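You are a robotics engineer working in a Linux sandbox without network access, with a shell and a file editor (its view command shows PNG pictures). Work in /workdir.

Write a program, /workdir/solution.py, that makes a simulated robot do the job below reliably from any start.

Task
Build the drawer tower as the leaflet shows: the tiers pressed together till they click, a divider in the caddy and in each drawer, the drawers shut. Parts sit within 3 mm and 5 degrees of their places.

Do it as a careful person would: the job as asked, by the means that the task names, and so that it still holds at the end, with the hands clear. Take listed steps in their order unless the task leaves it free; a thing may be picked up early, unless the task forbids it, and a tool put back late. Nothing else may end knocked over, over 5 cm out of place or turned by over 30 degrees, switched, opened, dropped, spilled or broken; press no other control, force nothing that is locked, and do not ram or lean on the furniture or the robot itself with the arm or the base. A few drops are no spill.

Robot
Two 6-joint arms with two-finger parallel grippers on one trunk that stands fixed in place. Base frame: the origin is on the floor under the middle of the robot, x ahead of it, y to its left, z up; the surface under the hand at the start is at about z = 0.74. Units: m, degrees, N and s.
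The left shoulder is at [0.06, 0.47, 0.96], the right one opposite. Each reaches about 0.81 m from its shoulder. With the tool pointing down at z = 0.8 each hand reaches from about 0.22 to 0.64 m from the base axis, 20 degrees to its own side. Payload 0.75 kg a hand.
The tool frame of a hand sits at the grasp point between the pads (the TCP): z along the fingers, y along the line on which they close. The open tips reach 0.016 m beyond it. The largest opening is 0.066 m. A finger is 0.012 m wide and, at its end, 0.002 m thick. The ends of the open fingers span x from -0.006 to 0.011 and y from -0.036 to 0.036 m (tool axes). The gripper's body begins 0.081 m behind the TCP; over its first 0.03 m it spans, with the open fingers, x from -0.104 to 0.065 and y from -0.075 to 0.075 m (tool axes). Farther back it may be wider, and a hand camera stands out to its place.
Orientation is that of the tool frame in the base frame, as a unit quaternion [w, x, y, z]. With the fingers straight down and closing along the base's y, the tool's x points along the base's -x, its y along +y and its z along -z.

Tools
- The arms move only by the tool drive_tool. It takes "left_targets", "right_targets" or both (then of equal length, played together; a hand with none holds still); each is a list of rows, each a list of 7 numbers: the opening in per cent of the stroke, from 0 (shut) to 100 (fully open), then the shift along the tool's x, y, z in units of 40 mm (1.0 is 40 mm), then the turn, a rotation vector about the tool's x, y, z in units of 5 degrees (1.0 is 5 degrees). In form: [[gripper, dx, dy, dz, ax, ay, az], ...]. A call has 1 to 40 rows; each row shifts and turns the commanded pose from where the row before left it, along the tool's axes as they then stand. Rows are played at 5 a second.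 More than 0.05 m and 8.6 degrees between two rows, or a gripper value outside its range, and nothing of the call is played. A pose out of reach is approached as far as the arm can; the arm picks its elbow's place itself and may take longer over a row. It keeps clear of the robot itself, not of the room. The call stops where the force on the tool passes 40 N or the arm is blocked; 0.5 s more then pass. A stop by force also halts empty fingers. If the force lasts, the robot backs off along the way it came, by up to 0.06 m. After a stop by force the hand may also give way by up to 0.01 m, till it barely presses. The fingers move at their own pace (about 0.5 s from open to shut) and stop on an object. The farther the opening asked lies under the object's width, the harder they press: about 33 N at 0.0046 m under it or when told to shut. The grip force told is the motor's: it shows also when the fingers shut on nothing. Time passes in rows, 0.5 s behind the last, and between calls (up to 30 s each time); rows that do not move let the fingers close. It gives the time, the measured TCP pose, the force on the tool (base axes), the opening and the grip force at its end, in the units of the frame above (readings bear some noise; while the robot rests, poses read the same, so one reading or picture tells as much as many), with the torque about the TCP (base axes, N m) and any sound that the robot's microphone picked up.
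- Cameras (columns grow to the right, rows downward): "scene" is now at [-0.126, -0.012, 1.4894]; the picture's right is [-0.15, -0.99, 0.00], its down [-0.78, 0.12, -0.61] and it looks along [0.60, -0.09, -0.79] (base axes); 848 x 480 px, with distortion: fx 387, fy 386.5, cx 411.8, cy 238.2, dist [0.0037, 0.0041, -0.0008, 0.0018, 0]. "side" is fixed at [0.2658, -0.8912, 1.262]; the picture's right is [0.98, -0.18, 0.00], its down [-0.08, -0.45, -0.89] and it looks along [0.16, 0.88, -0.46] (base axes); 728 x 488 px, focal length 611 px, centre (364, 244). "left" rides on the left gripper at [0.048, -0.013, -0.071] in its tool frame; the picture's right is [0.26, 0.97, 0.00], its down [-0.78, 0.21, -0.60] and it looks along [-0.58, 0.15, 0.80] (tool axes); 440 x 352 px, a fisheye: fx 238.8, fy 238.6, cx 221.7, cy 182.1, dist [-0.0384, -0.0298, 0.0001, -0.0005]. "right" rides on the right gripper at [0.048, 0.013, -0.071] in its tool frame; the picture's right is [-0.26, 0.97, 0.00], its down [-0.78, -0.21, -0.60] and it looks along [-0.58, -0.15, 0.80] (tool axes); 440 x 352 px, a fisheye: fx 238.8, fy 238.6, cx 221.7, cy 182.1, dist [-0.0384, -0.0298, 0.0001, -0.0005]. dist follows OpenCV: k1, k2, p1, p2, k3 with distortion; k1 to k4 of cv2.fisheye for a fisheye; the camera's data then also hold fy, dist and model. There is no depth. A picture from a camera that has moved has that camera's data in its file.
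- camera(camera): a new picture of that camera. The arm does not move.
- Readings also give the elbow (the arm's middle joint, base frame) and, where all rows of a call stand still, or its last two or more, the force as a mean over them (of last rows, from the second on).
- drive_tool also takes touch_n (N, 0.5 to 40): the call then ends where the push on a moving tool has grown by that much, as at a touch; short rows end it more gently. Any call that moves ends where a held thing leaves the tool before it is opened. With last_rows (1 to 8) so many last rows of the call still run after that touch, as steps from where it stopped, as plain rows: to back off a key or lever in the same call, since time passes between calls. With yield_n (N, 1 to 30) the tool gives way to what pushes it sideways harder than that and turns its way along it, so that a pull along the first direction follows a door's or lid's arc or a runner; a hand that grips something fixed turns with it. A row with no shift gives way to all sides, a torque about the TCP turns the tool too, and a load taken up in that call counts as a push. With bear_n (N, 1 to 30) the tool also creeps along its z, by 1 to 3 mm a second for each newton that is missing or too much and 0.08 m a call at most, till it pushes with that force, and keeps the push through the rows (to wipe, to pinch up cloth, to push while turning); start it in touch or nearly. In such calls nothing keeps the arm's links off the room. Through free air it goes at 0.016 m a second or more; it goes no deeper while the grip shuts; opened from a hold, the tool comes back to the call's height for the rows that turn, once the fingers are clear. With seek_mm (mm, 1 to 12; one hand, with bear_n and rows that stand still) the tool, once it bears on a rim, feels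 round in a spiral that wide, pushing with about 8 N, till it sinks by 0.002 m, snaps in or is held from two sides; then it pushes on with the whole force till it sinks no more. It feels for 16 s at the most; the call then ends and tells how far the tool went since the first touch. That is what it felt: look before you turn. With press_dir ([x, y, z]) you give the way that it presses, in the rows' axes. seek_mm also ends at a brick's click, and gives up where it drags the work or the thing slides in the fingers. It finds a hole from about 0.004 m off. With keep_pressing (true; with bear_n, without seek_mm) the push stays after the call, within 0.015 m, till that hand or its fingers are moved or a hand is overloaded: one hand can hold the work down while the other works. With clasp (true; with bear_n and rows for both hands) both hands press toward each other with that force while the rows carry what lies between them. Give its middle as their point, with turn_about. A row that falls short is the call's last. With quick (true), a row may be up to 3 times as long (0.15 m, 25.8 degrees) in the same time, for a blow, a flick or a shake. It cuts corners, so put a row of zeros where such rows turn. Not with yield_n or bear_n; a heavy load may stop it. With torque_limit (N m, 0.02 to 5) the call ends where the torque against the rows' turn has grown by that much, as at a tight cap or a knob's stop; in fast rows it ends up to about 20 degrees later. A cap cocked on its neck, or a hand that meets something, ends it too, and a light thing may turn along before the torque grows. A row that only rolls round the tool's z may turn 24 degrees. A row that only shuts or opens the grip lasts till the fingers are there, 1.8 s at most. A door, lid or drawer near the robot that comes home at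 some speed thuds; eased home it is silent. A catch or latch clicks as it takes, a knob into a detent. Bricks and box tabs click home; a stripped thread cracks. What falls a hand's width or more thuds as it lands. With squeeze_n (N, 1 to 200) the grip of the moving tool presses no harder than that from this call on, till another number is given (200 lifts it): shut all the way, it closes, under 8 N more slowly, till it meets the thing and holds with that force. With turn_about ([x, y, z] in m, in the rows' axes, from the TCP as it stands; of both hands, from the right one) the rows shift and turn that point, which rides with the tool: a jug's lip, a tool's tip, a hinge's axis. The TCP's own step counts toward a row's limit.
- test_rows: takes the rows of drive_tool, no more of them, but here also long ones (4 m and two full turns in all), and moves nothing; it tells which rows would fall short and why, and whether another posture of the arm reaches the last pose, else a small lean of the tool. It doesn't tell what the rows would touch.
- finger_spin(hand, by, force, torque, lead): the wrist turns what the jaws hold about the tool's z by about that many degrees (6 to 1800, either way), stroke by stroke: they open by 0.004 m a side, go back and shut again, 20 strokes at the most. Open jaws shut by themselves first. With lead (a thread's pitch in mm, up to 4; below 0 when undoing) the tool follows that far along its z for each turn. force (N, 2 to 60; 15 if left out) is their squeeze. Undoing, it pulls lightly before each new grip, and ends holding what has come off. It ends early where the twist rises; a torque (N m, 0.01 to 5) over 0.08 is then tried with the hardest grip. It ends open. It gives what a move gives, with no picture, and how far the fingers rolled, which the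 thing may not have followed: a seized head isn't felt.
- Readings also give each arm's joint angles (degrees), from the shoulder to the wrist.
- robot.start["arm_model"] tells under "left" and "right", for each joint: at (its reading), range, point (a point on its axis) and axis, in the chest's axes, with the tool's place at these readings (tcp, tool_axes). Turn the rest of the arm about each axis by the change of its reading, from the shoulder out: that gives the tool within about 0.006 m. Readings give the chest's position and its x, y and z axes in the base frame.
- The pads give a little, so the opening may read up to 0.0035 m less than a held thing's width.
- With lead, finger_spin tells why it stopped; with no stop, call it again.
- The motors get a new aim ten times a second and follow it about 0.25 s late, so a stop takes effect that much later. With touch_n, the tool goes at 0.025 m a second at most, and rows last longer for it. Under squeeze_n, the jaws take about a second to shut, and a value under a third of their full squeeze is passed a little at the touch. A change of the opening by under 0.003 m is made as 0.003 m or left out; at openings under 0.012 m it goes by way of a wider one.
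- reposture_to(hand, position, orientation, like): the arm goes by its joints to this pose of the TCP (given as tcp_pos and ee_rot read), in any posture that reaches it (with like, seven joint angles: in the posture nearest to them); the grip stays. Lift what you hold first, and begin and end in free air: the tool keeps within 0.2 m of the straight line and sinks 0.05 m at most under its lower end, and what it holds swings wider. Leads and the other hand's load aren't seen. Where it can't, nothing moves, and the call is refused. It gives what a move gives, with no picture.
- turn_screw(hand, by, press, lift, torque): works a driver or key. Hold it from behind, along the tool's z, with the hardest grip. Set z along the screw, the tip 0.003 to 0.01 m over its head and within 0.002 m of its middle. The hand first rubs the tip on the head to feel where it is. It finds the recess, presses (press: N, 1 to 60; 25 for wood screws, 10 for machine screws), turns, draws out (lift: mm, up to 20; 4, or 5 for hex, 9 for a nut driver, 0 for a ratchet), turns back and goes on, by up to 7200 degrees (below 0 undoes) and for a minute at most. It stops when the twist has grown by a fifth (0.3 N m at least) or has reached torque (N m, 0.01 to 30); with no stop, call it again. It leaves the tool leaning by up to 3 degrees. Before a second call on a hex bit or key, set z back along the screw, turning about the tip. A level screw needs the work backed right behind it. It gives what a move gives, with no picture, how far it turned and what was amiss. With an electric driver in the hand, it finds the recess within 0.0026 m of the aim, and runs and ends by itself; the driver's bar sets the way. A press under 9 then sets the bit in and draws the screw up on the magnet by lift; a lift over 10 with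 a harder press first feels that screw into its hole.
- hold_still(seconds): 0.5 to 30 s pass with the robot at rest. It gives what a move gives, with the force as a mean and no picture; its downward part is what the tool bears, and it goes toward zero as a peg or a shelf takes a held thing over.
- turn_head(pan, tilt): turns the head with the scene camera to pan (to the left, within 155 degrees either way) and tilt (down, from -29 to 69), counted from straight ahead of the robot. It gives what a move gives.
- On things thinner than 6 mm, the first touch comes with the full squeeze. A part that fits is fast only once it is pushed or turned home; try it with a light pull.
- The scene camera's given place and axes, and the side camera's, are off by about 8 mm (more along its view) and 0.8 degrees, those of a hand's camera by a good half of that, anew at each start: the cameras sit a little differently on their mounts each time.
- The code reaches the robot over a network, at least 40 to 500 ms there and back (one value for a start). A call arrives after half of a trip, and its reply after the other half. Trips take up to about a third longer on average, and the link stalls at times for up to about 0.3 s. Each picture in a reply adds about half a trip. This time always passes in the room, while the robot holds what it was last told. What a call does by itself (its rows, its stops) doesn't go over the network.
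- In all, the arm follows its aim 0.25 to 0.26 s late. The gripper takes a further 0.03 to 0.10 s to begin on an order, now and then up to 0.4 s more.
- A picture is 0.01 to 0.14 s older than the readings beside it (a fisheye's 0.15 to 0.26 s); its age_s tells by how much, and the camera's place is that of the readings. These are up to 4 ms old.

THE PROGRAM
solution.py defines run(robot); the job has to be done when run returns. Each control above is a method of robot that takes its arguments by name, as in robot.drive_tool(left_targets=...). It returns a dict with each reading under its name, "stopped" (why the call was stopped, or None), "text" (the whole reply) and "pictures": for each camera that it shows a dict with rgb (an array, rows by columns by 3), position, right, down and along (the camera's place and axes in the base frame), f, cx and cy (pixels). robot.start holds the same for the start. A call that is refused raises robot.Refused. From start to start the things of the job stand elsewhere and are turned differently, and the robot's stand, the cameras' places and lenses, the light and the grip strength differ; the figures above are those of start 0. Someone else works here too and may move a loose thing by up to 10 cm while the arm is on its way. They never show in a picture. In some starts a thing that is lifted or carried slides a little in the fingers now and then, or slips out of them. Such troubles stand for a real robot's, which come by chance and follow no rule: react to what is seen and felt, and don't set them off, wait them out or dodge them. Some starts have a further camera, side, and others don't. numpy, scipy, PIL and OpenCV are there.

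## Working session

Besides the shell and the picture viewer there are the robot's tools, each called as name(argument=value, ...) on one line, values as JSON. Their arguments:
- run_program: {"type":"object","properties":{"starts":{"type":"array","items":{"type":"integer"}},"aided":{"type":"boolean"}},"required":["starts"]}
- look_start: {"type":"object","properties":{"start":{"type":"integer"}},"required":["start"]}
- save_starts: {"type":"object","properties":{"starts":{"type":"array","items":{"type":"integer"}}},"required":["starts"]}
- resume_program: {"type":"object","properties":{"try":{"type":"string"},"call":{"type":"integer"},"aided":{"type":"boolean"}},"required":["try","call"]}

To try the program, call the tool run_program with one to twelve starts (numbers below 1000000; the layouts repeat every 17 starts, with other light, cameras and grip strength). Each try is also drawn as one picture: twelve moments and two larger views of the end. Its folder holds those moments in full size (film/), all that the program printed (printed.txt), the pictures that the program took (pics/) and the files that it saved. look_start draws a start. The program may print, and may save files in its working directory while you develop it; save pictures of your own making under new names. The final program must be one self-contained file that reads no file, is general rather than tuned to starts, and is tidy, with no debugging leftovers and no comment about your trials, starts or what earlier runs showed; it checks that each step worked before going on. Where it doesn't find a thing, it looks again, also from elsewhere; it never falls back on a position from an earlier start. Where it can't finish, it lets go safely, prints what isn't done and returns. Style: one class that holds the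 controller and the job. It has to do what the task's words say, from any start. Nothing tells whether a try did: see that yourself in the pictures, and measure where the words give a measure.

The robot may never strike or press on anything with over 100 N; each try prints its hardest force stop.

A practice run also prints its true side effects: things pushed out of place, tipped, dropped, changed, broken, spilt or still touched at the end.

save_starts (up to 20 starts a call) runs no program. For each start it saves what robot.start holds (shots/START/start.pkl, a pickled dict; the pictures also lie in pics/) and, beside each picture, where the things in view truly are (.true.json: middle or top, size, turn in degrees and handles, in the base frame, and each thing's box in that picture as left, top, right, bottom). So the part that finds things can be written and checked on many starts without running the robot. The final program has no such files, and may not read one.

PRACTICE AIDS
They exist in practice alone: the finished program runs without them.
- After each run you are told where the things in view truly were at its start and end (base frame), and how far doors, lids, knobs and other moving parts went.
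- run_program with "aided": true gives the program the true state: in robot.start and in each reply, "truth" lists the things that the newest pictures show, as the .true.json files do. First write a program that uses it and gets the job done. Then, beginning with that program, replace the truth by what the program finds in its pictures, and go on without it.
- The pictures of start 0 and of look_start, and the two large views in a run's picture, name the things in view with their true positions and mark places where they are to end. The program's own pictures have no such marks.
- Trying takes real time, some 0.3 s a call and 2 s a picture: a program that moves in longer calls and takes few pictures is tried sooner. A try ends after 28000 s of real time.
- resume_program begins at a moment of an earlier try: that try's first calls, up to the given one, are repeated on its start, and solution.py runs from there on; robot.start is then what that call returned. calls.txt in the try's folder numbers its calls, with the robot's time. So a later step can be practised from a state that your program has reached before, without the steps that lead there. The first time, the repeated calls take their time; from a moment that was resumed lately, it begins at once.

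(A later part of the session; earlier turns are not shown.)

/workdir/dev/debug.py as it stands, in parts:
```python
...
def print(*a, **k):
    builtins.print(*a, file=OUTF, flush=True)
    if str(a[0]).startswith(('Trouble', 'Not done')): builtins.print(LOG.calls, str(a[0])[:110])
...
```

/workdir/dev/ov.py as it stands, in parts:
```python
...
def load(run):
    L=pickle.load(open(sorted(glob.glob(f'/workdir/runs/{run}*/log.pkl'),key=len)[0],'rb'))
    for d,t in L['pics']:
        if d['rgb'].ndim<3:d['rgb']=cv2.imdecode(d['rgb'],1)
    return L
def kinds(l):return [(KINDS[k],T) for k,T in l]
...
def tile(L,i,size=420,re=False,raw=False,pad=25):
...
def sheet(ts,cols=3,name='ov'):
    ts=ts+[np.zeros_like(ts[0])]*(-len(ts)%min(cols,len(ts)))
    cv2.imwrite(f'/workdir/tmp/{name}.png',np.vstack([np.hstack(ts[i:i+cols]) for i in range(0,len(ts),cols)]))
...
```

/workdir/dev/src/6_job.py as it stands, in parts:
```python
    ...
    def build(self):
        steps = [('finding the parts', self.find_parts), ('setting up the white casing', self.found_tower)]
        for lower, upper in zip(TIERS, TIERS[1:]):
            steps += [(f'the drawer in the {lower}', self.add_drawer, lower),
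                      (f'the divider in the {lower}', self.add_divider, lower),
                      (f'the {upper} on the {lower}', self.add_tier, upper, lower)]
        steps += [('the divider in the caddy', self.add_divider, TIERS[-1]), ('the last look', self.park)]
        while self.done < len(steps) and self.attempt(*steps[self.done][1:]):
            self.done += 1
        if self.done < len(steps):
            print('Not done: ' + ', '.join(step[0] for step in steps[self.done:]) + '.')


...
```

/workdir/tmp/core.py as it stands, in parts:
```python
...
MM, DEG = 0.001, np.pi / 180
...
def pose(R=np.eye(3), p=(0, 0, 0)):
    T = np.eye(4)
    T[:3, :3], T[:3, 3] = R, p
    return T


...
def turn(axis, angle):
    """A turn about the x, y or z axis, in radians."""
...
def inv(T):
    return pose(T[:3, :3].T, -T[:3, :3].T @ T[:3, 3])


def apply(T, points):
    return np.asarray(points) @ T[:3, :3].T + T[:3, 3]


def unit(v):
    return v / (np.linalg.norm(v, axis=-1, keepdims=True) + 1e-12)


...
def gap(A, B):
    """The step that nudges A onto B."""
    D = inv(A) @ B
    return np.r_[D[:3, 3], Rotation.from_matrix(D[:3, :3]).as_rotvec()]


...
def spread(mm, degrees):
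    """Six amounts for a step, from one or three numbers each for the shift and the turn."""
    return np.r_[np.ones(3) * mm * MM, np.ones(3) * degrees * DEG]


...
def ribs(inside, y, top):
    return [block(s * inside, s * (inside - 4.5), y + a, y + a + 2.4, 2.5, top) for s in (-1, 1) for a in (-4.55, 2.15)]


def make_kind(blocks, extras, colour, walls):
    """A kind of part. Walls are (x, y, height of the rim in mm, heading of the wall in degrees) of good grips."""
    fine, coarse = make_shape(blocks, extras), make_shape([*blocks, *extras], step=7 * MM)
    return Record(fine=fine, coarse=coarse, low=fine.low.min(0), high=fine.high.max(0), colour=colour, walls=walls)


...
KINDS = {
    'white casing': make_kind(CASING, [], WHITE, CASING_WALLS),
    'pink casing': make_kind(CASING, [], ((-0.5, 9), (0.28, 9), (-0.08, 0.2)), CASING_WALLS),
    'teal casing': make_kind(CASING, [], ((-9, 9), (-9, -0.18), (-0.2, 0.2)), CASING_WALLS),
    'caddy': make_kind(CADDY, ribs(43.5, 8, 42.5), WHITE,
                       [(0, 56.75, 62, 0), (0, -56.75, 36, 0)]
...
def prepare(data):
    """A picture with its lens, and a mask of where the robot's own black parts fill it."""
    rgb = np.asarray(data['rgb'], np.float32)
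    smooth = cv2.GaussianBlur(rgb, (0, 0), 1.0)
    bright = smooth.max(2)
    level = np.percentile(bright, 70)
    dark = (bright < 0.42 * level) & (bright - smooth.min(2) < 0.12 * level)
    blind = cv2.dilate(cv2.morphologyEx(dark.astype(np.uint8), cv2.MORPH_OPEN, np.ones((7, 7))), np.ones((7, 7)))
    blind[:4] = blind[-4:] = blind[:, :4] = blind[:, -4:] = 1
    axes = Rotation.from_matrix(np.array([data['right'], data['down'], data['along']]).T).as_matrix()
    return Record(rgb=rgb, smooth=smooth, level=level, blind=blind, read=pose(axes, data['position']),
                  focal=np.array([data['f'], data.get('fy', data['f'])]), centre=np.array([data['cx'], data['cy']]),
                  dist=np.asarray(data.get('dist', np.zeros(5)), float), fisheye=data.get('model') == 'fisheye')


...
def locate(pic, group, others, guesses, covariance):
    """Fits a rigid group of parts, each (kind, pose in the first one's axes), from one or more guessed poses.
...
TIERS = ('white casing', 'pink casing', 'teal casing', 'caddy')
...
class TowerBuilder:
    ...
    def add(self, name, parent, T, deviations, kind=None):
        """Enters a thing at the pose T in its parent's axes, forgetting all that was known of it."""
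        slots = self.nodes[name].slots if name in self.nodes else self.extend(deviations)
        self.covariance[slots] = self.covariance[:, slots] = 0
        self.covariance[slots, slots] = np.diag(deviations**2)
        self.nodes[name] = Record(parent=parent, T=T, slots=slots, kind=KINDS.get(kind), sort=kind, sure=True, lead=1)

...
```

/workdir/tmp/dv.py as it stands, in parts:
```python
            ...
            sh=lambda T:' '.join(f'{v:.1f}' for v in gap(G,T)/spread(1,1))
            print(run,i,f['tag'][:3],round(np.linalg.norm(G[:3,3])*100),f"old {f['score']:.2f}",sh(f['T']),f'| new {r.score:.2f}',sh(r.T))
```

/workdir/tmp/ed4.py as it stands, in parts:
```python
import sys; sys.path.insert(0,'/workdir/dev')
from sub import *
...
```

View /workdir/tmp/ov.png

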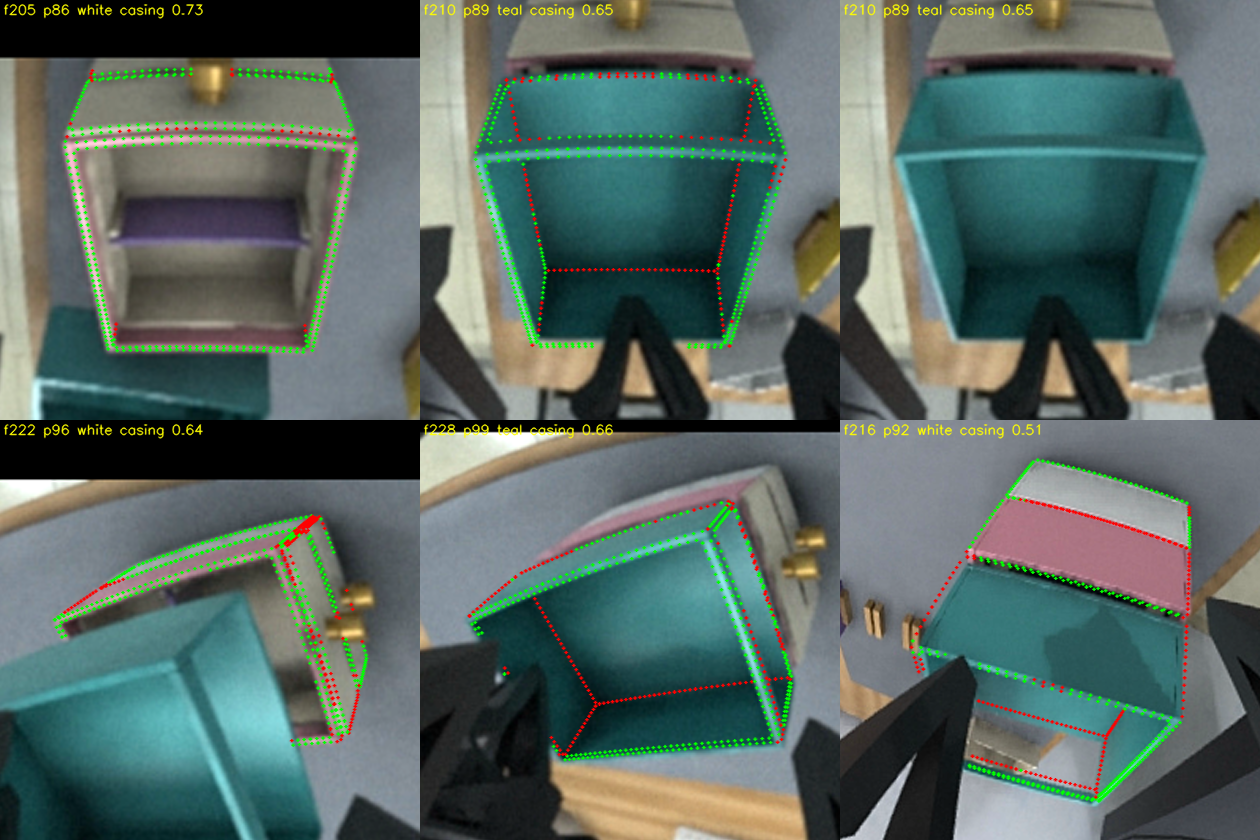

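```bash
cd /workdir; cat > dev/rawrel.py <<'E'
"""rawrel.py RUN..: raw-fit relative error of held tier vs. tower (same observer pose)."""
import sys; sys.path.insert(0,'/workdir/dev')
from ov import *
np.set_printoptions(precision=1,suppress=True,linewidth=200)
def things(tr):
    t=tr['things'] if isinstance(tr,dict) else tr
    if isinstance(t,dict): t=[x for v in t.values() for x in (v['things'] if isinstance(v,dict) else v)]
    return t
for run in sys.argv[1:]:
    L=load(run);last=None;seenp=set()
    for i,f in enumerate(L['fits']):
        d,tr=L['pics'][f['pic']]
        if f['T'] is None or d.get('model')!='fisheye':continue
        names=[k for k,T in f['group']]
        if names[0]=='white casing':
            tiers=[(k,T) for k,T in f['group'] if k in TIERS]
            last=(np.array(d['position']),tiers[-1][0],f['T']@tiers[-1][1],i,f['score'])
        elif names[0] in TIERS[1:] and last and np.linalg.norm(last[0]-d['position'])<.001 and TIERS.index(names[0])==TIERS.index(last[1])+1 and f['pic'] not in seenp:
            seenp.add(f['pic'])
            rel=inv(last[2])@f['T']
            if np.linalg.norm(rel[:2,3])>.03:continue
            g=lambda n:[t for t in things(tr) if all(w in t['name'] for w in n.split())]
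            a,b=g(last[1]),g(names[0])
            if not a or not b:continue
            a,b=a[0],b[0]
            true=(np.array(b['centre'])-a['centre'])@turn('z',a['yaw']*DEG)[:3,:3]
            c=apply(rel,[0,0,.0285 if names[0]=='caddy' else .0205])-[0,0,.0205]
            eye=inv(last[2])[:3,3]-[0,0,.081]
            print(run,f'f{last[3]} {last[4]:.2f} f{i}',names[0][:5],f"{f['score']:.2f}",'true',true*1e3,'err',(c-true)*1e3,'rot',gap(pose(),rel)[3:]/DEG,b['tilt'],f'el {np.arcsin(unit(eye)[2])/DEG:.0f} az {np.arctan2(eye[1],eye[0])/DEG:.0f} d {np.linalg.norm(eye)*1e3:.0f}')
E
python dev/rawrel.py 031_start1 031_start2 031_start3 031_start4 031_start11 | cut -c5-
```

```text
start1 f137 0.84 f138 pink  0.64 true [ 2.8  9.1 76. ] err [-0.5  0.8  0.6] rot [ 6.6 -1.1 -0.7] 5 el 39 az -91 d 211
start1 f137 0.84 f140 pink  0.67 true [ 1.  0. 71.] err [-0.3  0.1  0.5] rot [ 3.5 -0.5  0.3] 2 el 39 az -91 d 211
start1 f137 0.84 f142 pink  0.64 true [ 1.  1. 59.] err [-0.7  0.4 -0.2] rot [ 3.4 -0.   0.2] 2 el 39 az -91 d 211
start1 f137 0.84 f144 pink  0.73 true [ 0.  0. 48.] err [-1.4 -6.  -0.1] rot [ 0.3 -0.  -0.1] 0 el 39 az -91 d 211
start1 f205 0.73 f206 teal  0.63 true [-2.  6. 85.] err [0.1 0.6 1.9] rot [ 5.2  0.3 -0.1] 4 el 39 az -90 d 212
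start1 f205 0.73 f208 teal  0.70 true [-0.  1. 68.] err [0.1 0.9 1.2] rot [ 4.7 -0.5  0.3] 3 el 39 az -90 d 212
start1 f205 0.73 f210 teal  0.65 true [-1. -2. 58.] err [0.3 1.6 1.8] rot [ 4.1 -0.2  0.2] 3 el 39 az -90 d 212
start1 f205 0.73 f212 teal  0.71 true [-1. -6. 48.] err [-0.2 -1.3  2. ] rot [-2.1  0.3  0.4] 3 el 39 az -90 d 212
start1 f223 0.64 f224 teal  0.69 true [-3. -1. 85.] err [-0.7  1.9 -2.2] rot [ 4.8 -1.3  0.5] 4 el 48 az -57 d 210
start1 f223 0.64 f226 teal  0.64 true [-0. -4. 74.] err [-0.8  2.9 -3.5] rot [ 5.1 -0.7  0.6] 4 el 48 az -57 d 210
start1 f223 0.64 f228 teal  0.66 true [-0. -3. 61.] err [-1.4  2.2 -4.4] rot [ 4.  -0.2  0.2] 3 el 48 az -57 d 210
start1 f223 0.64 f230 teal  0.71 true [-0. -8. 48.] err [ 0.2 -0.4  1.7] rot [-2.4 -0.5  0.1] 3 el 48 az -57 d 210
start1 f241 0.64 f242 teal  0.62 true [-2. -4. 87.] err [ 3.5  3.3 -3. ] rot [3.4 1.4 1.2] 4 el 38 az -105 d 213
start1 f241 0.64 f244 teal  0.61 true [-2. -4. 75.] err [ 2.8  3.6 -2.7] rot [4.6 1.1 1.3] 4 el 38 az -105 d 213
start1 f241 0.64 f246 teal  0.59 true [-2. -3. 62.] err [ 5.4  0.7 -1.8] rot [3.6 2.  1.1] 4 el 38 az -105 d 213
start1 f241 0.64 f248 teal  0.59 true [-4. -1. 62.] err [ 4.9  1.4 -2.3] rot [4.6 2.9 1.1] 5 el 38 az -105 d 213
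start1 f241 0.64 f250 teal  0.69 true [-4. -8. 51.] err [ 2.1  1.  -2.2] rot [0.1 1.2 1.4] 0 el 38 az -105 d 213
start1 f261 0.70 f262 teal  0.60 true [-3. -3. 93.] err [-0.   0.4  0.8] rot [4.6 1.6 0.5] 4 el 37 az -90 d 215
start1 f261 0.70 f264 teal  0.65 true [-1. -1. 72.] err [0.7 1.  1.1] rot [ 5.8  0.5 -0. ] 4 el 37 az -90 d 215
start1 f261 0.70 f266 teal  0.62 true [-0. -1. 58.] err [-0.2  1.7  0.5] rot [4.4 0.5 0.1] 3 el 37 az -90 d 215
start1 f261 0.70 f268 teal  0.69 true [-0. -1. 47.] err [-2.2 -5.4  0.5] rot [0.5 0.2 0.2] 0 el 37 az -90 d 215
start2 f173 0.83 f174 pink  0.68 true [-2.9  4.5 81. ] err [ 0.  -0.  -0.1] rot [4.3 1.2 0.7] 4 el 38 az -90 d 212
start2 f173 0.83 f176 pink  0.67 true [ 0.2  4.1 69. ] err [ 0.5 -1.2  0.1] rot [ 4.  -0.   0.5] 4 el 38 az -90 d 212
start2 f173 0.83 f178 pink  0.70 true [-0.2  1.  60. ] err [0.3 0.5 0.2] rot [ 3.5  0.1 -0. ] 3 el 38 az -90 d 212
start2 f173 0.83 f180 pink  0.76 true [-0.2  1.  48. ] err [ -1.3 -10.   -0. ] rot [-0.   0.2  0.1] 0 el 38 az -90 d 212
start3 f182 0.70 f183 pink  0.68 true [-1.1  8.  84. ] err [ 1.2 -2.5  1.5] rot [ 2.9  0.7 -1.9] 4 el 40 az -42 d 209
start3 f182 0.70 f185 pink  0.71 true [-1.1  4.  69. ] err [ 0.9 -0.8  0.6] rot [ 4.1 -1.2 -0. ] 4 el 40 az -42 d 209
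start3 f182 0.70 f187 pink  0.74 true [-1.  2. 58.] err [ 1.  -1.4  0.7] rot [ 3.7 -0.8 -0.3] 4 el 40 az -42 d 209
start3 f182 0.70 f188 pink  0.74 true [ 0.  0. 48.] err [-0.6 -2.8  0. ] rot [ 0.  -0.1 -0.2] 0 el 40 az -42 d 209
start3 f309 0.64 f310 teal  0.66 true [-4.1  4.9 83. ] err [ 2.1 -5.7  5.1] rot [3.1 1.  0.2] 3 el 38 az -65 d 237
start3 f309 0.64 f312 teal  0.66 true [-1.1  7.  68. ] err [ 1.6 -4.8  4.6] rot [ 4.4 -0.1  0.5] 4 el 38 az -65 d 237
start3 f309 0.64 f314 teal  0.64 true [-1.1  6.  54. ] err [ 0.8 -4.5  5. ] rot [3.6 0.5 0.2] 4 el 38 az -65 d 237
start3 f309 0.64 f316 teal  0.70 true [-0.1  3.  48. ] err [ 1.6 -7.3  3.8] rot [2.9 0.2 1.2] 3 el 38 az -65 d 237
start3 f328 0.71 f329 teal  0.68 true [ 0.9  3.  89. ] err [ 0.5 -0.2  1.3] rot [ 2.8 -0.7 -0.2] 2 el 39 az -91 d 209
start3 f328 0.71 f331 teal  0.69 true [-0.1  3.  68. ] err [ 0.3 -1.6  1. ] rot [ 2.8 -0.7  0. ] 3 el 39 az -91 d 209
start3 f328 0.71 f333 teal  0.63 true [ 0.9  3.  56. ] err [-0.2 -4.6  0.9] rot [ 0.4 -0.9 -0.5] 2 el 39 az -91 d 209
start3 f328 0.71 f335 teal  0.70 true [-0.1  6.  57. ] err [ 0.8 -2.1  0.6] rot [ 3.  -0.6  0.1] 3 el 39 az -91 d 209
start3 f328 0.71 f337 teal  0.72 true [-0.1  4.  58. ] err [ 0.2 -0.2  0.4] rot [ 3.7 -0.4  0. ] 3 el 39 az -91 d 209
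start3 f328 0.71 f338 teal  0.62 true [-1. -2. 51.] err [ 1.4 -2.1  0.7] rot [-5.5  6.7 -1.9] 10 el 39 az -91 d 209
start3 f349 0.65 f350 teal  0.64 true [-4.  -0.1 87. ] err [ 2.7 -5.   7. ] rot [ 3.1  0.  -1.1] 2 el 38 az -72 d 218
start3 f349 0.65 f352 teal  0.67 true [ 0.9  3.  68. ] err [ 2.3 -5.8  7.2] rot [ 3.7 -1.2 -0.1] 3 el 38 az -72 d 218
start3 f349 0.65 f354 teal  0.68 true [-1.1  4.  58. ] err [ 2.8 -7.   7.6] rot [ 3.2 -0.6 -0.3] 3 el 38 az -72 d 218
start3 f349 0.65 f356 teal  0.71 true [-0.  2. 48.] err [ 0.3 -9.   7.2] rot [ 3.3 -0.8  0.4] 2 el 38 az -72 d 218
start3 f366 0.69 f367 teal  0.64 true [-0.  2. 88.] err [ 1.3  1.5 -0. ] rot [3.8 0.8 0.6] 3 el 38 az -110 d 213
start3 f366 0.69 f369 teal  0.63 true [ 1.  0. 72.] err [0.7 2.5 0.1] rot [2.7 1.4 0.2] 2 el 38 az -110 d 213
start3 f366 0.69 f371 teal  0.69 true [ 1. -1. 59.] err [ 0.2 -3.   3.1] rot [1.6 1.1 0.5] 2 el 38 az -110 d 213
start3 f366 0.69 f373 teal  0.65 true [-0.1  4.  56. ] err [ 0.2 -3.4  3.5] rot [3.2 1.  0.2] 4 el 38 az -110 d 213
start3 f366 0.69 f375 teal  0.66 true [ 0.  0. 47.] err [-0.2 -0.9  0.4] rot [ 0.4  0.3 -0. ] 0 el 38 az -110 d 213
start3 f442 0.66 f443 caddy 0.86 true [-1.2  7.  95. ] err [ 0.3 -0.5  0.3] rot [ 3.   0.3 -0.5] 2 el 38 az -121 d 276
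start3 f442 0.66 f444 caddy 0.84 true [-1.1  2.  81. ] err [-0.4 -1.6  0.7] rot [ 3.  -0.2 -0.2] 3 el 38 az -121 d 276
start3 f442 0.66 f445 caddy 0.85 true [-0.1  3.  66. ] err [-0.1 -1.9  0.9] rot [ 3.4  0.5 -0.2] 3 el 38 az -121 d 276
start3 f442 0.66 f446 caddy 0.84 true [ 0.  0. 55.] err [-1.  -3.2  0.4] rot [ 0.5  0.4 -0.1] 0 el 38 az -121 d 276
start4 f163 0.81 f164 pink  0.71 true [-1.1  2.  78. ] err [ 0.2 -0.7  1. ] rot [ 4.9 -0.   0.2] 4 el 40 az -90 d 215
start4 f163 0.81 f166 pink  0.71 true [-1.1  2.  70. ] err [ 0.8 -0.6  0.4] rot [ 5.5 -0.2 -0. ] 4 el 40 az -90 d 215
start4 f163 0.81 f168 pink  0.70 true [-0.  1. 57.] err [ 1.4 -4.4  3.8] rot [ 2.5 -0.2  0.5] 3 el 40 az -90 d 215
start4 f163 0.81 f170 pink  0.69 true [-1.2  7.  56. ] err [-0.4 -1.   0.6] rot [ 4.5 -0.9 -0.2] 3 el 40 az -90 d 215
start4 f163 0.81 f172 pink  0.65 true [-0.1  2.  58. ] err [-0.2 -1.2  0. ] rot [ 3.8 -0.7  0. ] 3 el 40 az -90 d 215
start4 f163 0.81 f174 pink  0.73 true [ 0.  0. 48.] err [-2.1 -5.4 -0.5] rot [ 0.4 -0.   0.2] 0 el 40 az -90 d 215
start4 f247 0.72 f248 teal  0.65 true [-2.2  4.9 86. ] err [0.2 0.3 1.4] rot [ 4.7 -0.3 -0.1] 4 el 40 az -90 d 217
start4 f247 0.72 f250 teal  0.73 true [-0.  1. 70.] err [0.4 0.8 1.5] rot [ 4.6 -0.7  0.3] 3 el 40 az -90 d 217
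start4 f247 0.72 f251 teal  0.70 true [-2.  -1.1 61. ] err [0.1 0.9 1.2] rot [3.9 0.  0. ] 3 el 40 az -90 d 217
start4 f247 0.72 f253 teal  0.65 true [-0.  1. 57.] err [-0.3  0.9  1.5] rot [ 5.  -0.6  0.1] 3 el 40 az -90 d 217
start4 f247 0.72 f255 teal  0.73 true [ 0.  0. 47.] err [-2.2 -4.9  0.6] rot [ 0.1 -0.2  0.4] 0 el 40 az -90 d 217
start11 f144 0.86 f145 pink  0.65 true [-0.  3. 81.] err [0.4 1.  0.8] rot [ 5.5  0.2 -0.7] 4 el 38 az -89 d 211
start11 f144 0.86 f147 pink  0.67 true [ 0.  0. 71.] err [0.6 0.6 0.5] rot [ 5.3 -0.2 -0.1] 4 el 38 az -89 d 211
start11 f144 0.86 f149 pink  0.65 true [ 0.  0. 57.] err [ 0.3 -0.5  0.1] rot [ 4.1  0.  -0.5] 3 el 38 az -89 d 211
start11 f144 0.86 f151 pink  0.72 true [ 0.  0. 48.] err [-2.1 -6.7 -0.2] rot [0.1 0.1 0. ] 0 el 38 az -89 d 211
```

```bash
cd /workdir; python dev/ov.py 031_start3 182 309 309r 349 366 442
```

```text
(no output)
```

View /workdir/tmp/ov.png

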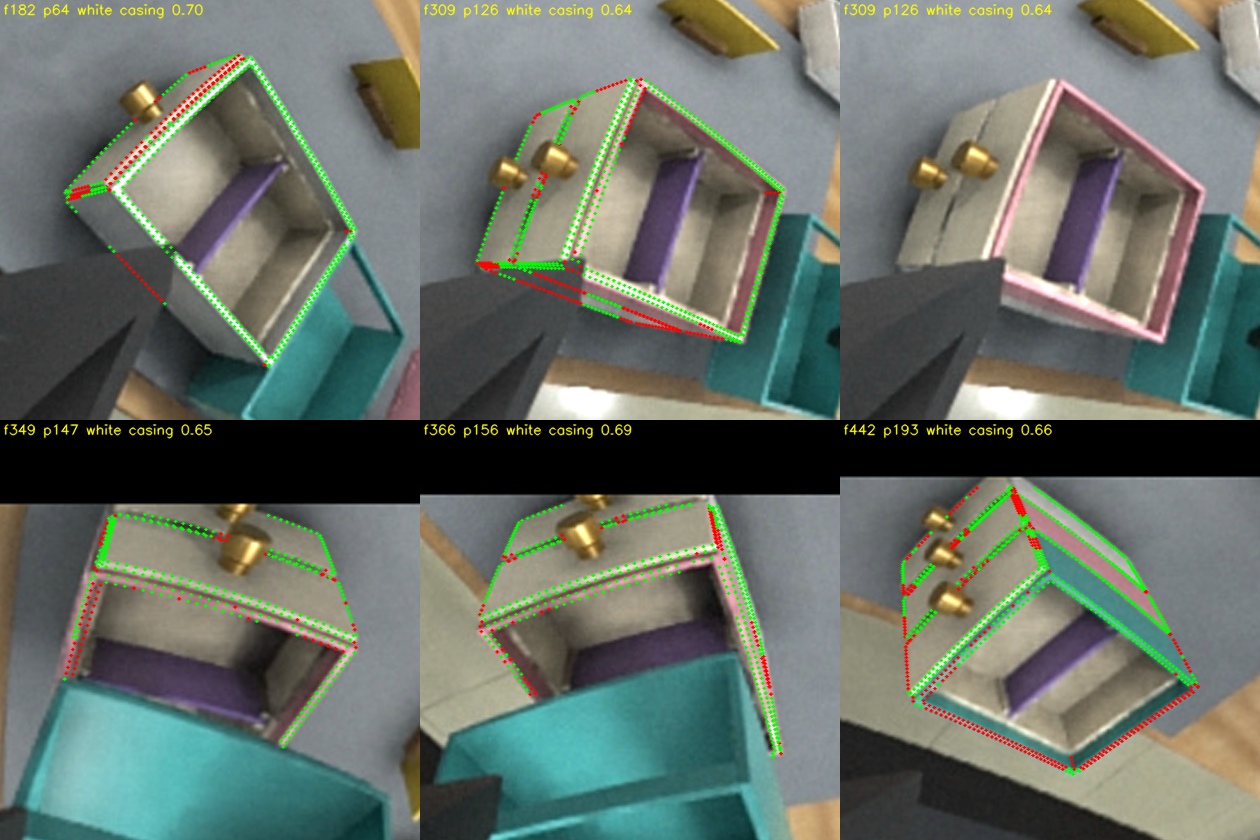

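```bash
cd /workdir; cat > dev/ajar.py <<'E'
"""ajar.py RUN..: true offsets of drawers from their casings over time."""
import sys; sys.path.insert(0,'/workdir/dev')
from ov import *
def things(tr):
    t=tr['things'] if isinstance(tr,dict) else tr
    if isinstance(t,dict): t=[x for v in t.values() for x in (v['things'] if isinstance(v,dict) else v)]
    return t
if __name__=='__main__':
  for run in sys.argv[1:]:
    L=pickle.load(open(f'/workdir/runs/{run}/log.pkl','rb'))
    for tier in TIERS[:3]:
        out=[];last=None
        for k,(d,tr) in enumerate(L['pics']):
            if not tr:continue
            a=[t for t in things(tr) if all(w in t['name'] for w in tier.split())]
            if not a:continue
            a=a[0]
            for b in things(tr):
                r=(np.array(b['centre'])-a['centre'])@turn('z',a['yaw']*DEG)[:3,:3]*1e3 if 'centre' in b else [99]*3
                if 'drawer' in b['name'] and 'casing' not in b['name'] and abs(r[0])<5 and abs(r[2])<8 and -30<r[1]<0:
                    if last is None or abs(r[1]-last)>.5: out.append(f'p{k}:{-r[1]:.0f}');last=r[1]
        print(run,tier,' '.join(out))
E
python dev/ajar.py 031_start3 031_start1 031_start4 031_start2; grep -n "^- c.* \(shut\|stack\|press\|fit_d\)" -A1 runs/031_start3/dbg.txt | grep -v "^--" | cut -c1-50 | paste - - | head -40
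```

```text
031_start3 white casing p49:13 p79:14 p83:13 p87:14 p130:13 p151:14 p164:15 p173:14 p189:15 p197:16
031_start3 pink casing p90:13 p122:14 p123:13 p156:14 p161:13 p169:14 p170:13 p189:14 p190:13 p197:14 p210:15
031_start3 teal casing p172:13 p187:12 p189:13 p190:12 p197:13 p198:14 p208:13 p210:14
031_start1 white casing p37:14 p46:12 p48:14 p50:13 p71:14 p90:13 p121:14 p157:13 p165:14 p184:13 p185:15
031_start1 pink casing p70:13 p184:12 p185:14
031_start1 teal casing p185:14
031_start4 white casing p45:13 p64:12 p66:13 p92:14 p101:13 p115:14
031_start4 pink casing p80:13
031_start4 teal casing p112:13
031_start2 white casing p46:13 p69:12 p71:13 p85:14
031_start2 pink casing p84:13
031_start2 teal casing 
67:- c73 fit_drawer ['white casing']	68-- c73 pick ['drawer 2']
85:- c84 fit_drawer ['white casing']	86-- c84 pick ['drawer 2']
139:- c151 shut ['white casing']	140-== add_divider ['white casing']: call 159 t 36
147:- c161 fit_divider ['drawer 2']	148-- c161 pick ['purple divider 1']
176:- c200 shut ['white casing']	177-== add_tier ['pink casing', 'white casing']: c
184:- c210 stack ['pink casing', 'white casing']	185-- c210 pick ['pink casing']
199:- c247 press ['pink casing']	200-   !! 258 ['heard: snap']
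208:- c262 fit_drawer ['pink casing']	209-- c262 relocate ['teal casing']
269:- c334 shut ['pink casing']	270-== add_divider ['pink casing']: call 341 t 680
275:- c343 fit_divider ['drawer 1']	276-- c343 pick ['purple divider 2']
290:- c361 fit_divider ['drawer 1']	291-- c361 pick ['purple divider 2']
305:- c380 fit_divider ['drawer 1']	306-- c380 pick ['purple divider 2']
320:- c399 fit_divider ['drawer 1']	321-- c399 pick ['purple divider 2']
335:- c418 fit_divider ['drawer 1']	336-- c418 pick ['purple divider 2']
364:- c456 shut ['pink casing']	365-== add_tier ['teal casing', 'pink casing']: ca
370:- c465 stack ['teal casing', 'pink casing']	371-- c465 pick ['teal casing']
394:- c509 stack ['teal casing', 'pink casing']	395-- c509 pick ['teal casing']
421:- c558 stack ['teal casing', 'pink casing']	422-- c558 pick ['teal casing']
444:- c596 stack ['teal casing', 'pink casing']	445-- c596 pick ['teal casing']
461:- c635 press ['teal casing']	462-   !! 646 ['heard: snap']
468:- c650 fit_drawer ['teal casing']	469-- c650 pick ['drawer 3']
494:- c684 shut ['teal casing']	495-== add_divider ['teal casing']: call 692 t 135
498:- c695 fit_divider ['drawer 3']	499-- c695 pick ['purple divider 3']
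511:- c713 fit_divider ['drawer 3']	512-- c713 pick ['purple divider 3']
540:- c753 shut ['teal casing']	541-== add_tier ['caddy', 'teal casing']: call 761
544:- c763 stack ['caddy', 'teal casing']	545-- c763 pick ['caddy']
559:- c799 press ['caddy']	560-   !! 811 ['heard: snap']
564:- c815 fit_divider ['caddy']	565-- c815 pick ['yellow divider']
```

```bash
cd /workdir; cat > tmp/t1.py <<'E'
import sys; sys.path.insert(0,'/workdir/dev')
from ov import *
np.set_printoptions(precision=1,suppress=True,linewidth=200)
L=load('031_start3');f=L['fits'][309];pic=prepare(L['pics'][f['pic']][0])
print(np.sqrt(np.diag(f['cov']))/spread(1,1),gap(f['guesses'][0],f['T'])/spread(1,1), L['fits'][308]['score'],gap(f['guesses'][0],L['fits'][308]['T'])/spread(1,1))
ts=[tile(L,309,630,pad=8)]
for k in range(6):
    g=[x for x in f['group'] if k<3 or 'drawer' not in x[0]]
    o=f['others']+[(a,f['T']@T) for a,T in f['group'] if k>=3 and 'drawer' in a]
    r=locate(pic,kinds(g),kinds(o),f['guesses'],f['cov']+np.diag(spread(4,1)**2))
    print(r.score,gap(f['T'],r.T)/spread(1,1))
ts.append(tile(L,309,630,pad=8,raw=True));sheet(ts)
E
python tmp/t1.py
```

```text
[6.9 7.2 4.6 1.  1.  5.1] [-2.6  0.9  0.4 -0.2 -0.2 -0.1] 0.6390131041468438 [-2.4  0.7  0.6 -0.2 -0.2  0. ]
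0.6365526783520413 [ 0.  -0.   0.  -0.   0.  -0.1]
0.6366116183658906 [ 0. -0.  0. -0.  0. -0.]
0.6360105622009852 [ 0.  -0.   0.   0.   0.  -0.1]
0.6698082237670211 [ 0.1  0.3 -0.2  0.2 -0.2  0.5]
0.6864316645362892 [ 0.   0.2 -0.2  0.2 -0.2  0.5]
0.6735161824963652 [ 0.2 -0.3  0.4  1.3 -0.1  0.2]
```

View /workdir/tmp/ov.png

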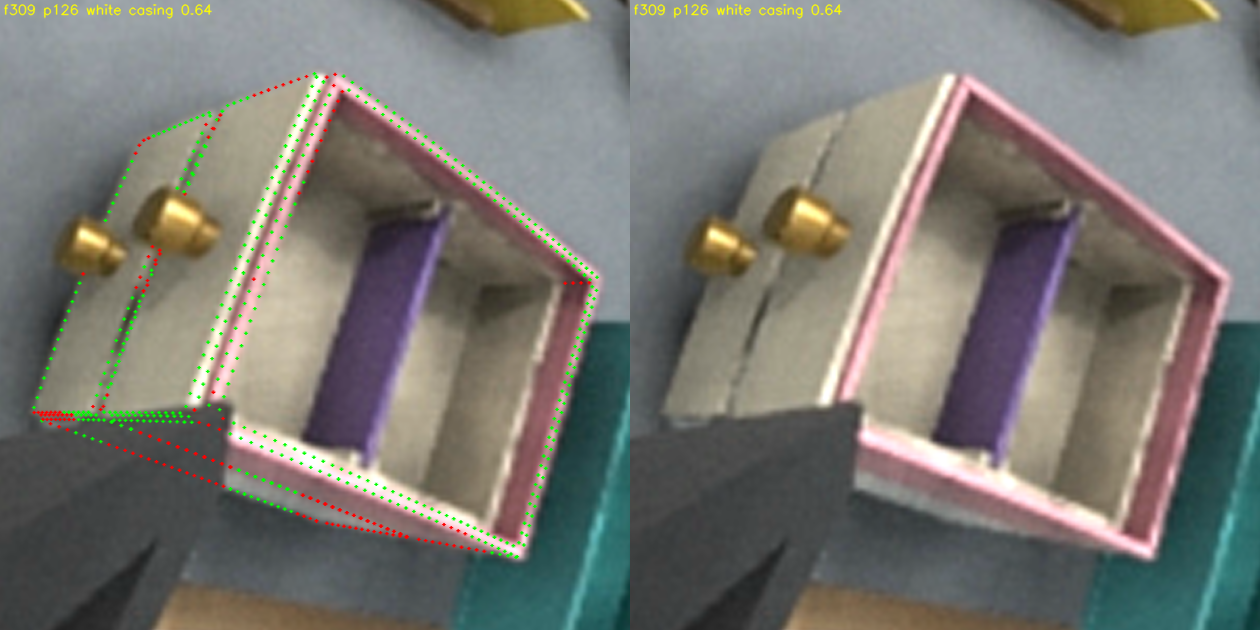

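```bash
cd /workdir; cat > dev/bench_make.py <<'E'
"""bench_make.py RUN..: pairs of (tower fit, held part fit) from one camera pose with the truth -> tmp/bench.pkl"""
import sys; sys.path.insert(0,'/workdir/dev')
from ajar import *
CEN={'drawer':[0,-.0118,.02],'caddy':[0,0,.0285]}
def cen(k):return np.array(CEN.get(k,(KINDS[k].low+KINDS[k].high)/2))
if __name__=='__main__':
  fits={};pics={};pairs=[]
  for run in sys.argv[1:]:
    L=pickle.load(open(f'/workdir/runs/{run}/log.pkl','rb'));last=None;done=set()
    for i,f in enumerate(L['fits']):
        d,tr=L['pics'][f['pic']];names=[k for k,T in f['group']]
        if f['T'] is None or d.get('model')!='fisheye' or (f['pic'],names[0]) in done:continue
        done.add((f['pic'],names[0]))
        g=lambda n:[t for t in things(tr) if all(w in t['name'] for w in n.split()) and ('casing' in n or 'casing' not in t['name'])]
        if names[0]=='white casing':
            top,T=[(k,T) for k,T in f['group'] if k in TIERS][-1]
            if g(top):last=(np.array(d['position']),top,T,i,g(top)[0],f['T']@T)
        elif last and np.linalg.norm(last[0]-d['position'])<.001:
            rel=inv(last[5])@f['T'];a=last[4]
            if abs(rel[0,3])>.02 or not -.15<rel[1,3]<.03 or not g(names[0]):continue
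            c=apply(rel,cen(names[0]))-cen(last[1])
            true=min(((np.array(b['centre'])-a['centre'])@turn('z',a['yaw']*DEG)[:3,:3] for b in g(names[0])),key=lambda t:np.linalg.norm(t-c))
            if np.linalg.norm(true-c)>.03:continue
            for k in (last[3],i):
                fits[run,k]=L['fits'][k];pics[run,L['fits'][k]['pic']]=L['pics'][L['fits'][k]['pic']][0]
            pairs.append((run,last[3],i,last[1],last[2],names[0],true))
  pickle.dump((fits,pics,pairs),open('/workdir/tmp/bench.pkl','wb'));print(len(fits),len(pics),len(pairs))
E
python dev/bench_make.py 031_start1 031_start2 031_start3 031_start4 031_start11; ls -la tmp/bench.pkl
cat > dev/bench.py <<'E'
"""bench.py [variant]: refit the benchmark with tmp/core.py (+variant) and print relative errors."""
import os;os.environ['OMP_NUM_THREADS']=os.environ['OPENBLAS_NUM_THREADS']='1'
import sys; sys.path.insert(0,'/workdir/dev')
from bench_make import *
import core,multiprocessing as mp
cv2.setNumThreads(1)
np.set_printoptions(precision=1,suppress=True,linewidth=200)
fits,pics,pairs=pickle.load(open('/workdir/tmp/bench.pkl','rb'))
def picture(run,p):
    d=dict(pics[run,p]);d['rgb']=cv2.imdecode(d['rgb'],1);return core.prepare(d)
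def K(l):return [(core.KINDS[k],T) for k,T in l]
def one(key):
    f=fits[key];r=core.locate(picture(key[0],f['pic']),K(f['group']),K(f['others']),f['guesses'],f['cov']+np.diag(spread(1.5,.3)**2))
    return (r.T,r.score) if r else (f['T'],0)
def report(R,verbose=False):
    rows={}
    for run,i,j,top,T,name,true in pairs:
        e=(apply(inv(R[run,i][0]@T)@R[run,j][0],cen(name))-cen(top)-true)*1e3
        rows.setdefault((name.split()[-1] if name not in TIERS else 'tier',top),[]).append((*e,R[run,i][1],R[run,j][1]))
        if verbose and np.linalg.norm(e)>4:print(run,i,j,top,name,e,np.round([R[run,i][1]*100,R[run,j][1]*100]))
    for k,v in sorted(rows.items()):
        v=np.array(v);n=np.linalg.norm(v[:,:3],axis=1)
        print(f'{k[0]:8}{k[1][:5]:6}n={len(v):3} mean',v[:,:3].mean(0),'rms',np.sqrt((v[:,:3]**2).mean(0)),f'>2.5:{(n>2.5).sum()} >4:{(n>4).sum()} scores {v[:,3].mean():.2f} {v[:,4].mean():.2f}')
def refit_all(which=lambda f:True,base=None):
    R=dict(base or {k:(f['T'],f['score']) for k,f in fits.items()});keys=[k for k,f in fits.items() if which(f)]
    with mp.Pool(2) as p:R.update(zip(keys,p.map(one,keys,4)))
    return R
if __name__=='__main__':
    if sys.argv[1]=='log':report({k:(f['T'],f['score']) for k,f in fits.items()},'-v' in sys.argv)
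    else:
        exec(open(f'/workdir/tmp/var_{sys.argv[1]}.py').read()) if sys.argv[1]!='now' else None
        base=pickle.load(open('/workdir/tmp/R_now.pkl','rb')) if '-t' in sys.argv else None
        R=refit_all((lambda f:f['group'][0][0]=='white casing') if base else (lambda f:True),base);pickle.dump(R,open(f'/workdir/tmp/R_{sys.argv[1]}.pkl','wb'));report(R,'-v' in sys.argv)
E
python dev/bench.py log; time python dev/bench.py now
```

```text
558 320 305
-rw-r--r-- 1 agent agent 22431357 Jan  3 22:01 tmp/bench.pkl
divider caddy n=  8 mean [-0.5  0.5  0.1] rms [0.7 0.9 0.3] >2.5:0 >4:0 scores 0.75 0.62
divider pink  n= 24 mean [-0.2  0.5  1. ] rms [0.5 0.7 1.2] >2.5:2 >4:0 scores 0.72 0.60
divider teal  n=  8 mean [-0.4  0.1  0.9] rms [0.5 0.4 0.9] >2.5:0 >4:0 scores 0.71 0.58
divider white n= 44 mean [-0.2  0.1 -0.2] rms [0.6 0.8 0.5] >2.5:0 >4:0 scores 0.79 0.58
drawer  pink  n= 39 mean [ 0.3 -0.4 -0.4] rms [1.1 2.3 1. ] >2.5:7 >4:1 scores 0.77 0.71
drawer  teal  n= 60 mean [ 0.2 -0.4 -0.8] rms [0.9 1.4 1.2] >2.5:8 >4:3 scores 0.75 0.75
drawer  white n= 55 mean [ 0.2  0.1 -1.1] rms [1.2 3.  1.3] >2.5:14 >4:4 scores 0.79 0.73
tier    pink  n= 41 mean [ 0.6 -0.1  0.5] rms [1.5 2.4 2.6] >2.5:20 >4:15 scores 0.67 0.66
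tier    teal  n=  4 mean [-0.1 -1.4  0.5] rms [0.3 1.5 0.5] >2.5:0 >4:0 scores 0.66 0.85
tier    white n= 22 mean [ 0.3 -0.6  0.5] rms [0.6 1.3 1. ] >2.5:2 >4:1 scores 0.80 0.69
divider caddy n=  8 mean [-0.7  0.6 -0.3] rms [0.9 1.1 0.6] >2.5:0 >4:0 scores 0.75 0.62
divider pink  n= 24 mean [-0.2  0.4  0.8] rms [0.6 0.7 1.1] >2.5:2 >4:0 scores 0.72 0.58
divider teal  n=  8 mean [-0.6  0.1  0.6] rms [0.7 0.4 0.9] >2.5:0 >4:0 scores 0.71 0.57
divider white n= 44 mean [-0.4  0.2 -0.5] rms [0.7 1.  1.2] >2.5:3 >4:3 scores 0.79 0.57
drawer  pink  n= 39 mean [ 0.5 -0.4 -0.4] rms [1.4 2.3 1. ] >2.5:10 >4:2 scores 0.77 0.71
drawer  teal  n= 60 mean [ 0.1 -0.4 -0.5] rms [1.1 1.5 1.4] >2.5:7 >4:3 scores 0.76 0.75
drawer  white n= 55 mean [ 0.2 -0.1 -1.2] rms [0.9 2.9 1.3] >2.5:12 >4:2 scores 0.80 0.73
tier    pink  n= 41 mean [ 0.6 -0.1  0.5] rms [1.3 2.3 2.7] >2.5:19 >4:12 scores 0.67 0.67
tier    teal  n=  4 mean [-0.1 -1.6  0.5] rms [0.3 1.7 0.6] >2.5:0 >4:0 scores 0.66 0.85
tier    white n= 22 mean [ 0.3 -0.7  0.6] rms [0.7 1.6 1.2] >2.5:2 >4:2 scores 0.80 0.70
real	0m28.226s
user	0m52.043s
sys	0m3.382s
```

```bash
cd /workdir; cat > tmp/var_A.py <<'E'
core.KINDS['shut drawer']=core.make_kind(core.DRAWER, core.ribs(40,1,30.5)+core.KNOB,None,[])
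E
cat > tmp/var_N.py <<'E'
_l=core.locate
def loc(pic,group,others,guesses,cov):
    o=[(k,guesses[0]@T) for k,T in group if k is core.KINDS['shut drawer']]
    return _l(pic,[g for g in group if g[0] is not core.KINDS['shut drawer']],others+o,guesses,cov)
core.locate=loc
E
cat > tmp/var_C.py <<'E'
_l=core.locate
import copy
def loc(pic,group,others,guesses,cov):
    top=[k for k,T in group if k is not core.KINDS['shut drawer']][-1]
    if top is core.KINDS['pink casing'] or top is core.KINDS['teal casing']:
        pic=copy.copy(pic);pic.rgb=pic.rgb@np.float32([[.25,1.6,0],[.25,-1.6,0],[.25,0,0]])
    return _l(pic,group,others,guesses,cov)
core.locate=loc
E
for v in A N; do echo $v; python dev/bench.py $v -t | grep -v "^drawer  white"; done; echo C; python dev/bench.py C | grep -v "^d.* white"
```

```text
A
divider caddy n=  8 mean [-0.7  0.6 -0.3] rms [0.9 1.1 0.6] >2.5:0 >4:0 scores 0.75 0.62
divider pink  n= 24 mean [-0.2  0.5  1. ] rms [0.5 0.7 1.3] >2.5:2 >4:0 scores 0.66 0.58
divider teal  n=  8 mean [-0.6  0.   0.6] rms [0.7 0.4 0.9] >2.5:0 >4:0 scores 0.70 0.57
divider white n= 44 mean [-0.4  0.1 -0.5] rms [0.9 0.9 1. ] >2.5:2 >4:2 scores 0.69 0.57
drawer  pink  n= 39 mean [ 0.5 -0.4 -0.4] rms [1.4 2.3 1. ] >2.5:10 >4:2 scores 0.77 0.71
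drawer  teal  n= 60 mean [ 0.1 -0.4 -0.5] rms [1.1 1.5 1.4] >2.5:7 >4:3 scores 0.76 0.75
tier    pink  n= 41 mean [ 0.6 -0.1  0.5] rms [1.3 2.3 2.7] >2.5:19 >4:12 scores 0.67 0.67
tier    teal  n=  4 mean [-0.  -1.3  0.5] rms [0.3 1.4 0.6] >2.5:0 >4:0 scores 0.66 0.85
tier    white n= 22 mean [ 0.3 -0.7  0.6] rms [0.7 1.6 1.1] >2.5:2 >4:2 scores 0.68 0.70
N
divider caddy n=  8 mean [-0.6  0.5 -0.2] rms [0.9 1.  0.6] >2.5:0 >4:0 scores 0.74 0.62
divider pink  n= 24 mean [-0.3  0.7  0.4] rms [0.7 1.2 1.2] >2.5:5 >4:0 scores 0.71 0.58
divider teal  n=  8 mean [-0.7 -0.   0.5] rms [0.8 0.4 0.8] >2.5:0 >4:0 scores 0.73 0.57
divider white n= 44 mean [-0.4  0.2 -0.9] rms [0.8 1.1 1.6] >2.5:6 >4:6 scores 0.80 0.57
drawer  pink  n= 39 mean [ 0.5 -0.8 -0.5] rms [1.4 1.3 1. ] >2.5:9 >4:1 scores 0.77 0.71
drawer  teal  n= 60 mean [ 0.1 -0.4 -0.4] rms [1.  1.5 1.4] >2.5:7 >4:3 scores 0.77 0.75
tier    pink  n= 41 mean [0.5 2.  2.1] rms [1.2 3.4 3.4] >2.5:28 >4:26 scores 0.74 0.67
tier    teal  n=  4 mean [-1.9  0.8  6.1] rms [2.  1.  6.1] >2.5:4 >4:4 scores 0.74 0.85
tier    white n= 22 mean [ 0.3 -0.5  0.5] rms [0.7 1.5 1.1] >2.5:2 >4:2 scores 0.86 0.70
C
divider caddy n=  8 mean [-0.7  0.6 -0.3] rms [0.9 1.1 0.6] >2.5:0 >4:0 scores 0.75 0.62
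divider pink  n= 24 mean [-0.3  0.6  0.7] rms [0.6 1.1 1.4] >2.5:6 >4:0 scores 0.72 0.58
divider teal  n=  8 mean [-0.6 -0.1  0.7] rms [0.7 0.4 0.9] >2.5:0 >4:0 scores 0.75 0.57
drawer  pink  n= 39 mean [ 0.6 -0.6 -0.3] rms [1.6 1.3 1.1] >2.5:9 >4:2 scores 0.76 0.71
drawer  teal  n= 60 mean [ 0.2 -0.3 -0.4] rms [1.1 1.5 1.2] >2.5:11 >4:2 scores 0.76 0.75
tier    pink  n= 41 mean [0.3 0.4 0.7] rms [0.8 2.7 1.9] >2.5:21 >4:6 scores 0.58 0.66
tier    teal  n=  4 mean [-0.3 -2.7  2.1] rms [0.4 2.8 2.1] >2.5:4 >4:1 scores 0.63 0.85
tier    white n= 22 mean [ 0.6 -0.4  0.5] rms [1.  2.1 1.6] >2.5:5 >4:5 scores 0.80 0.65
```

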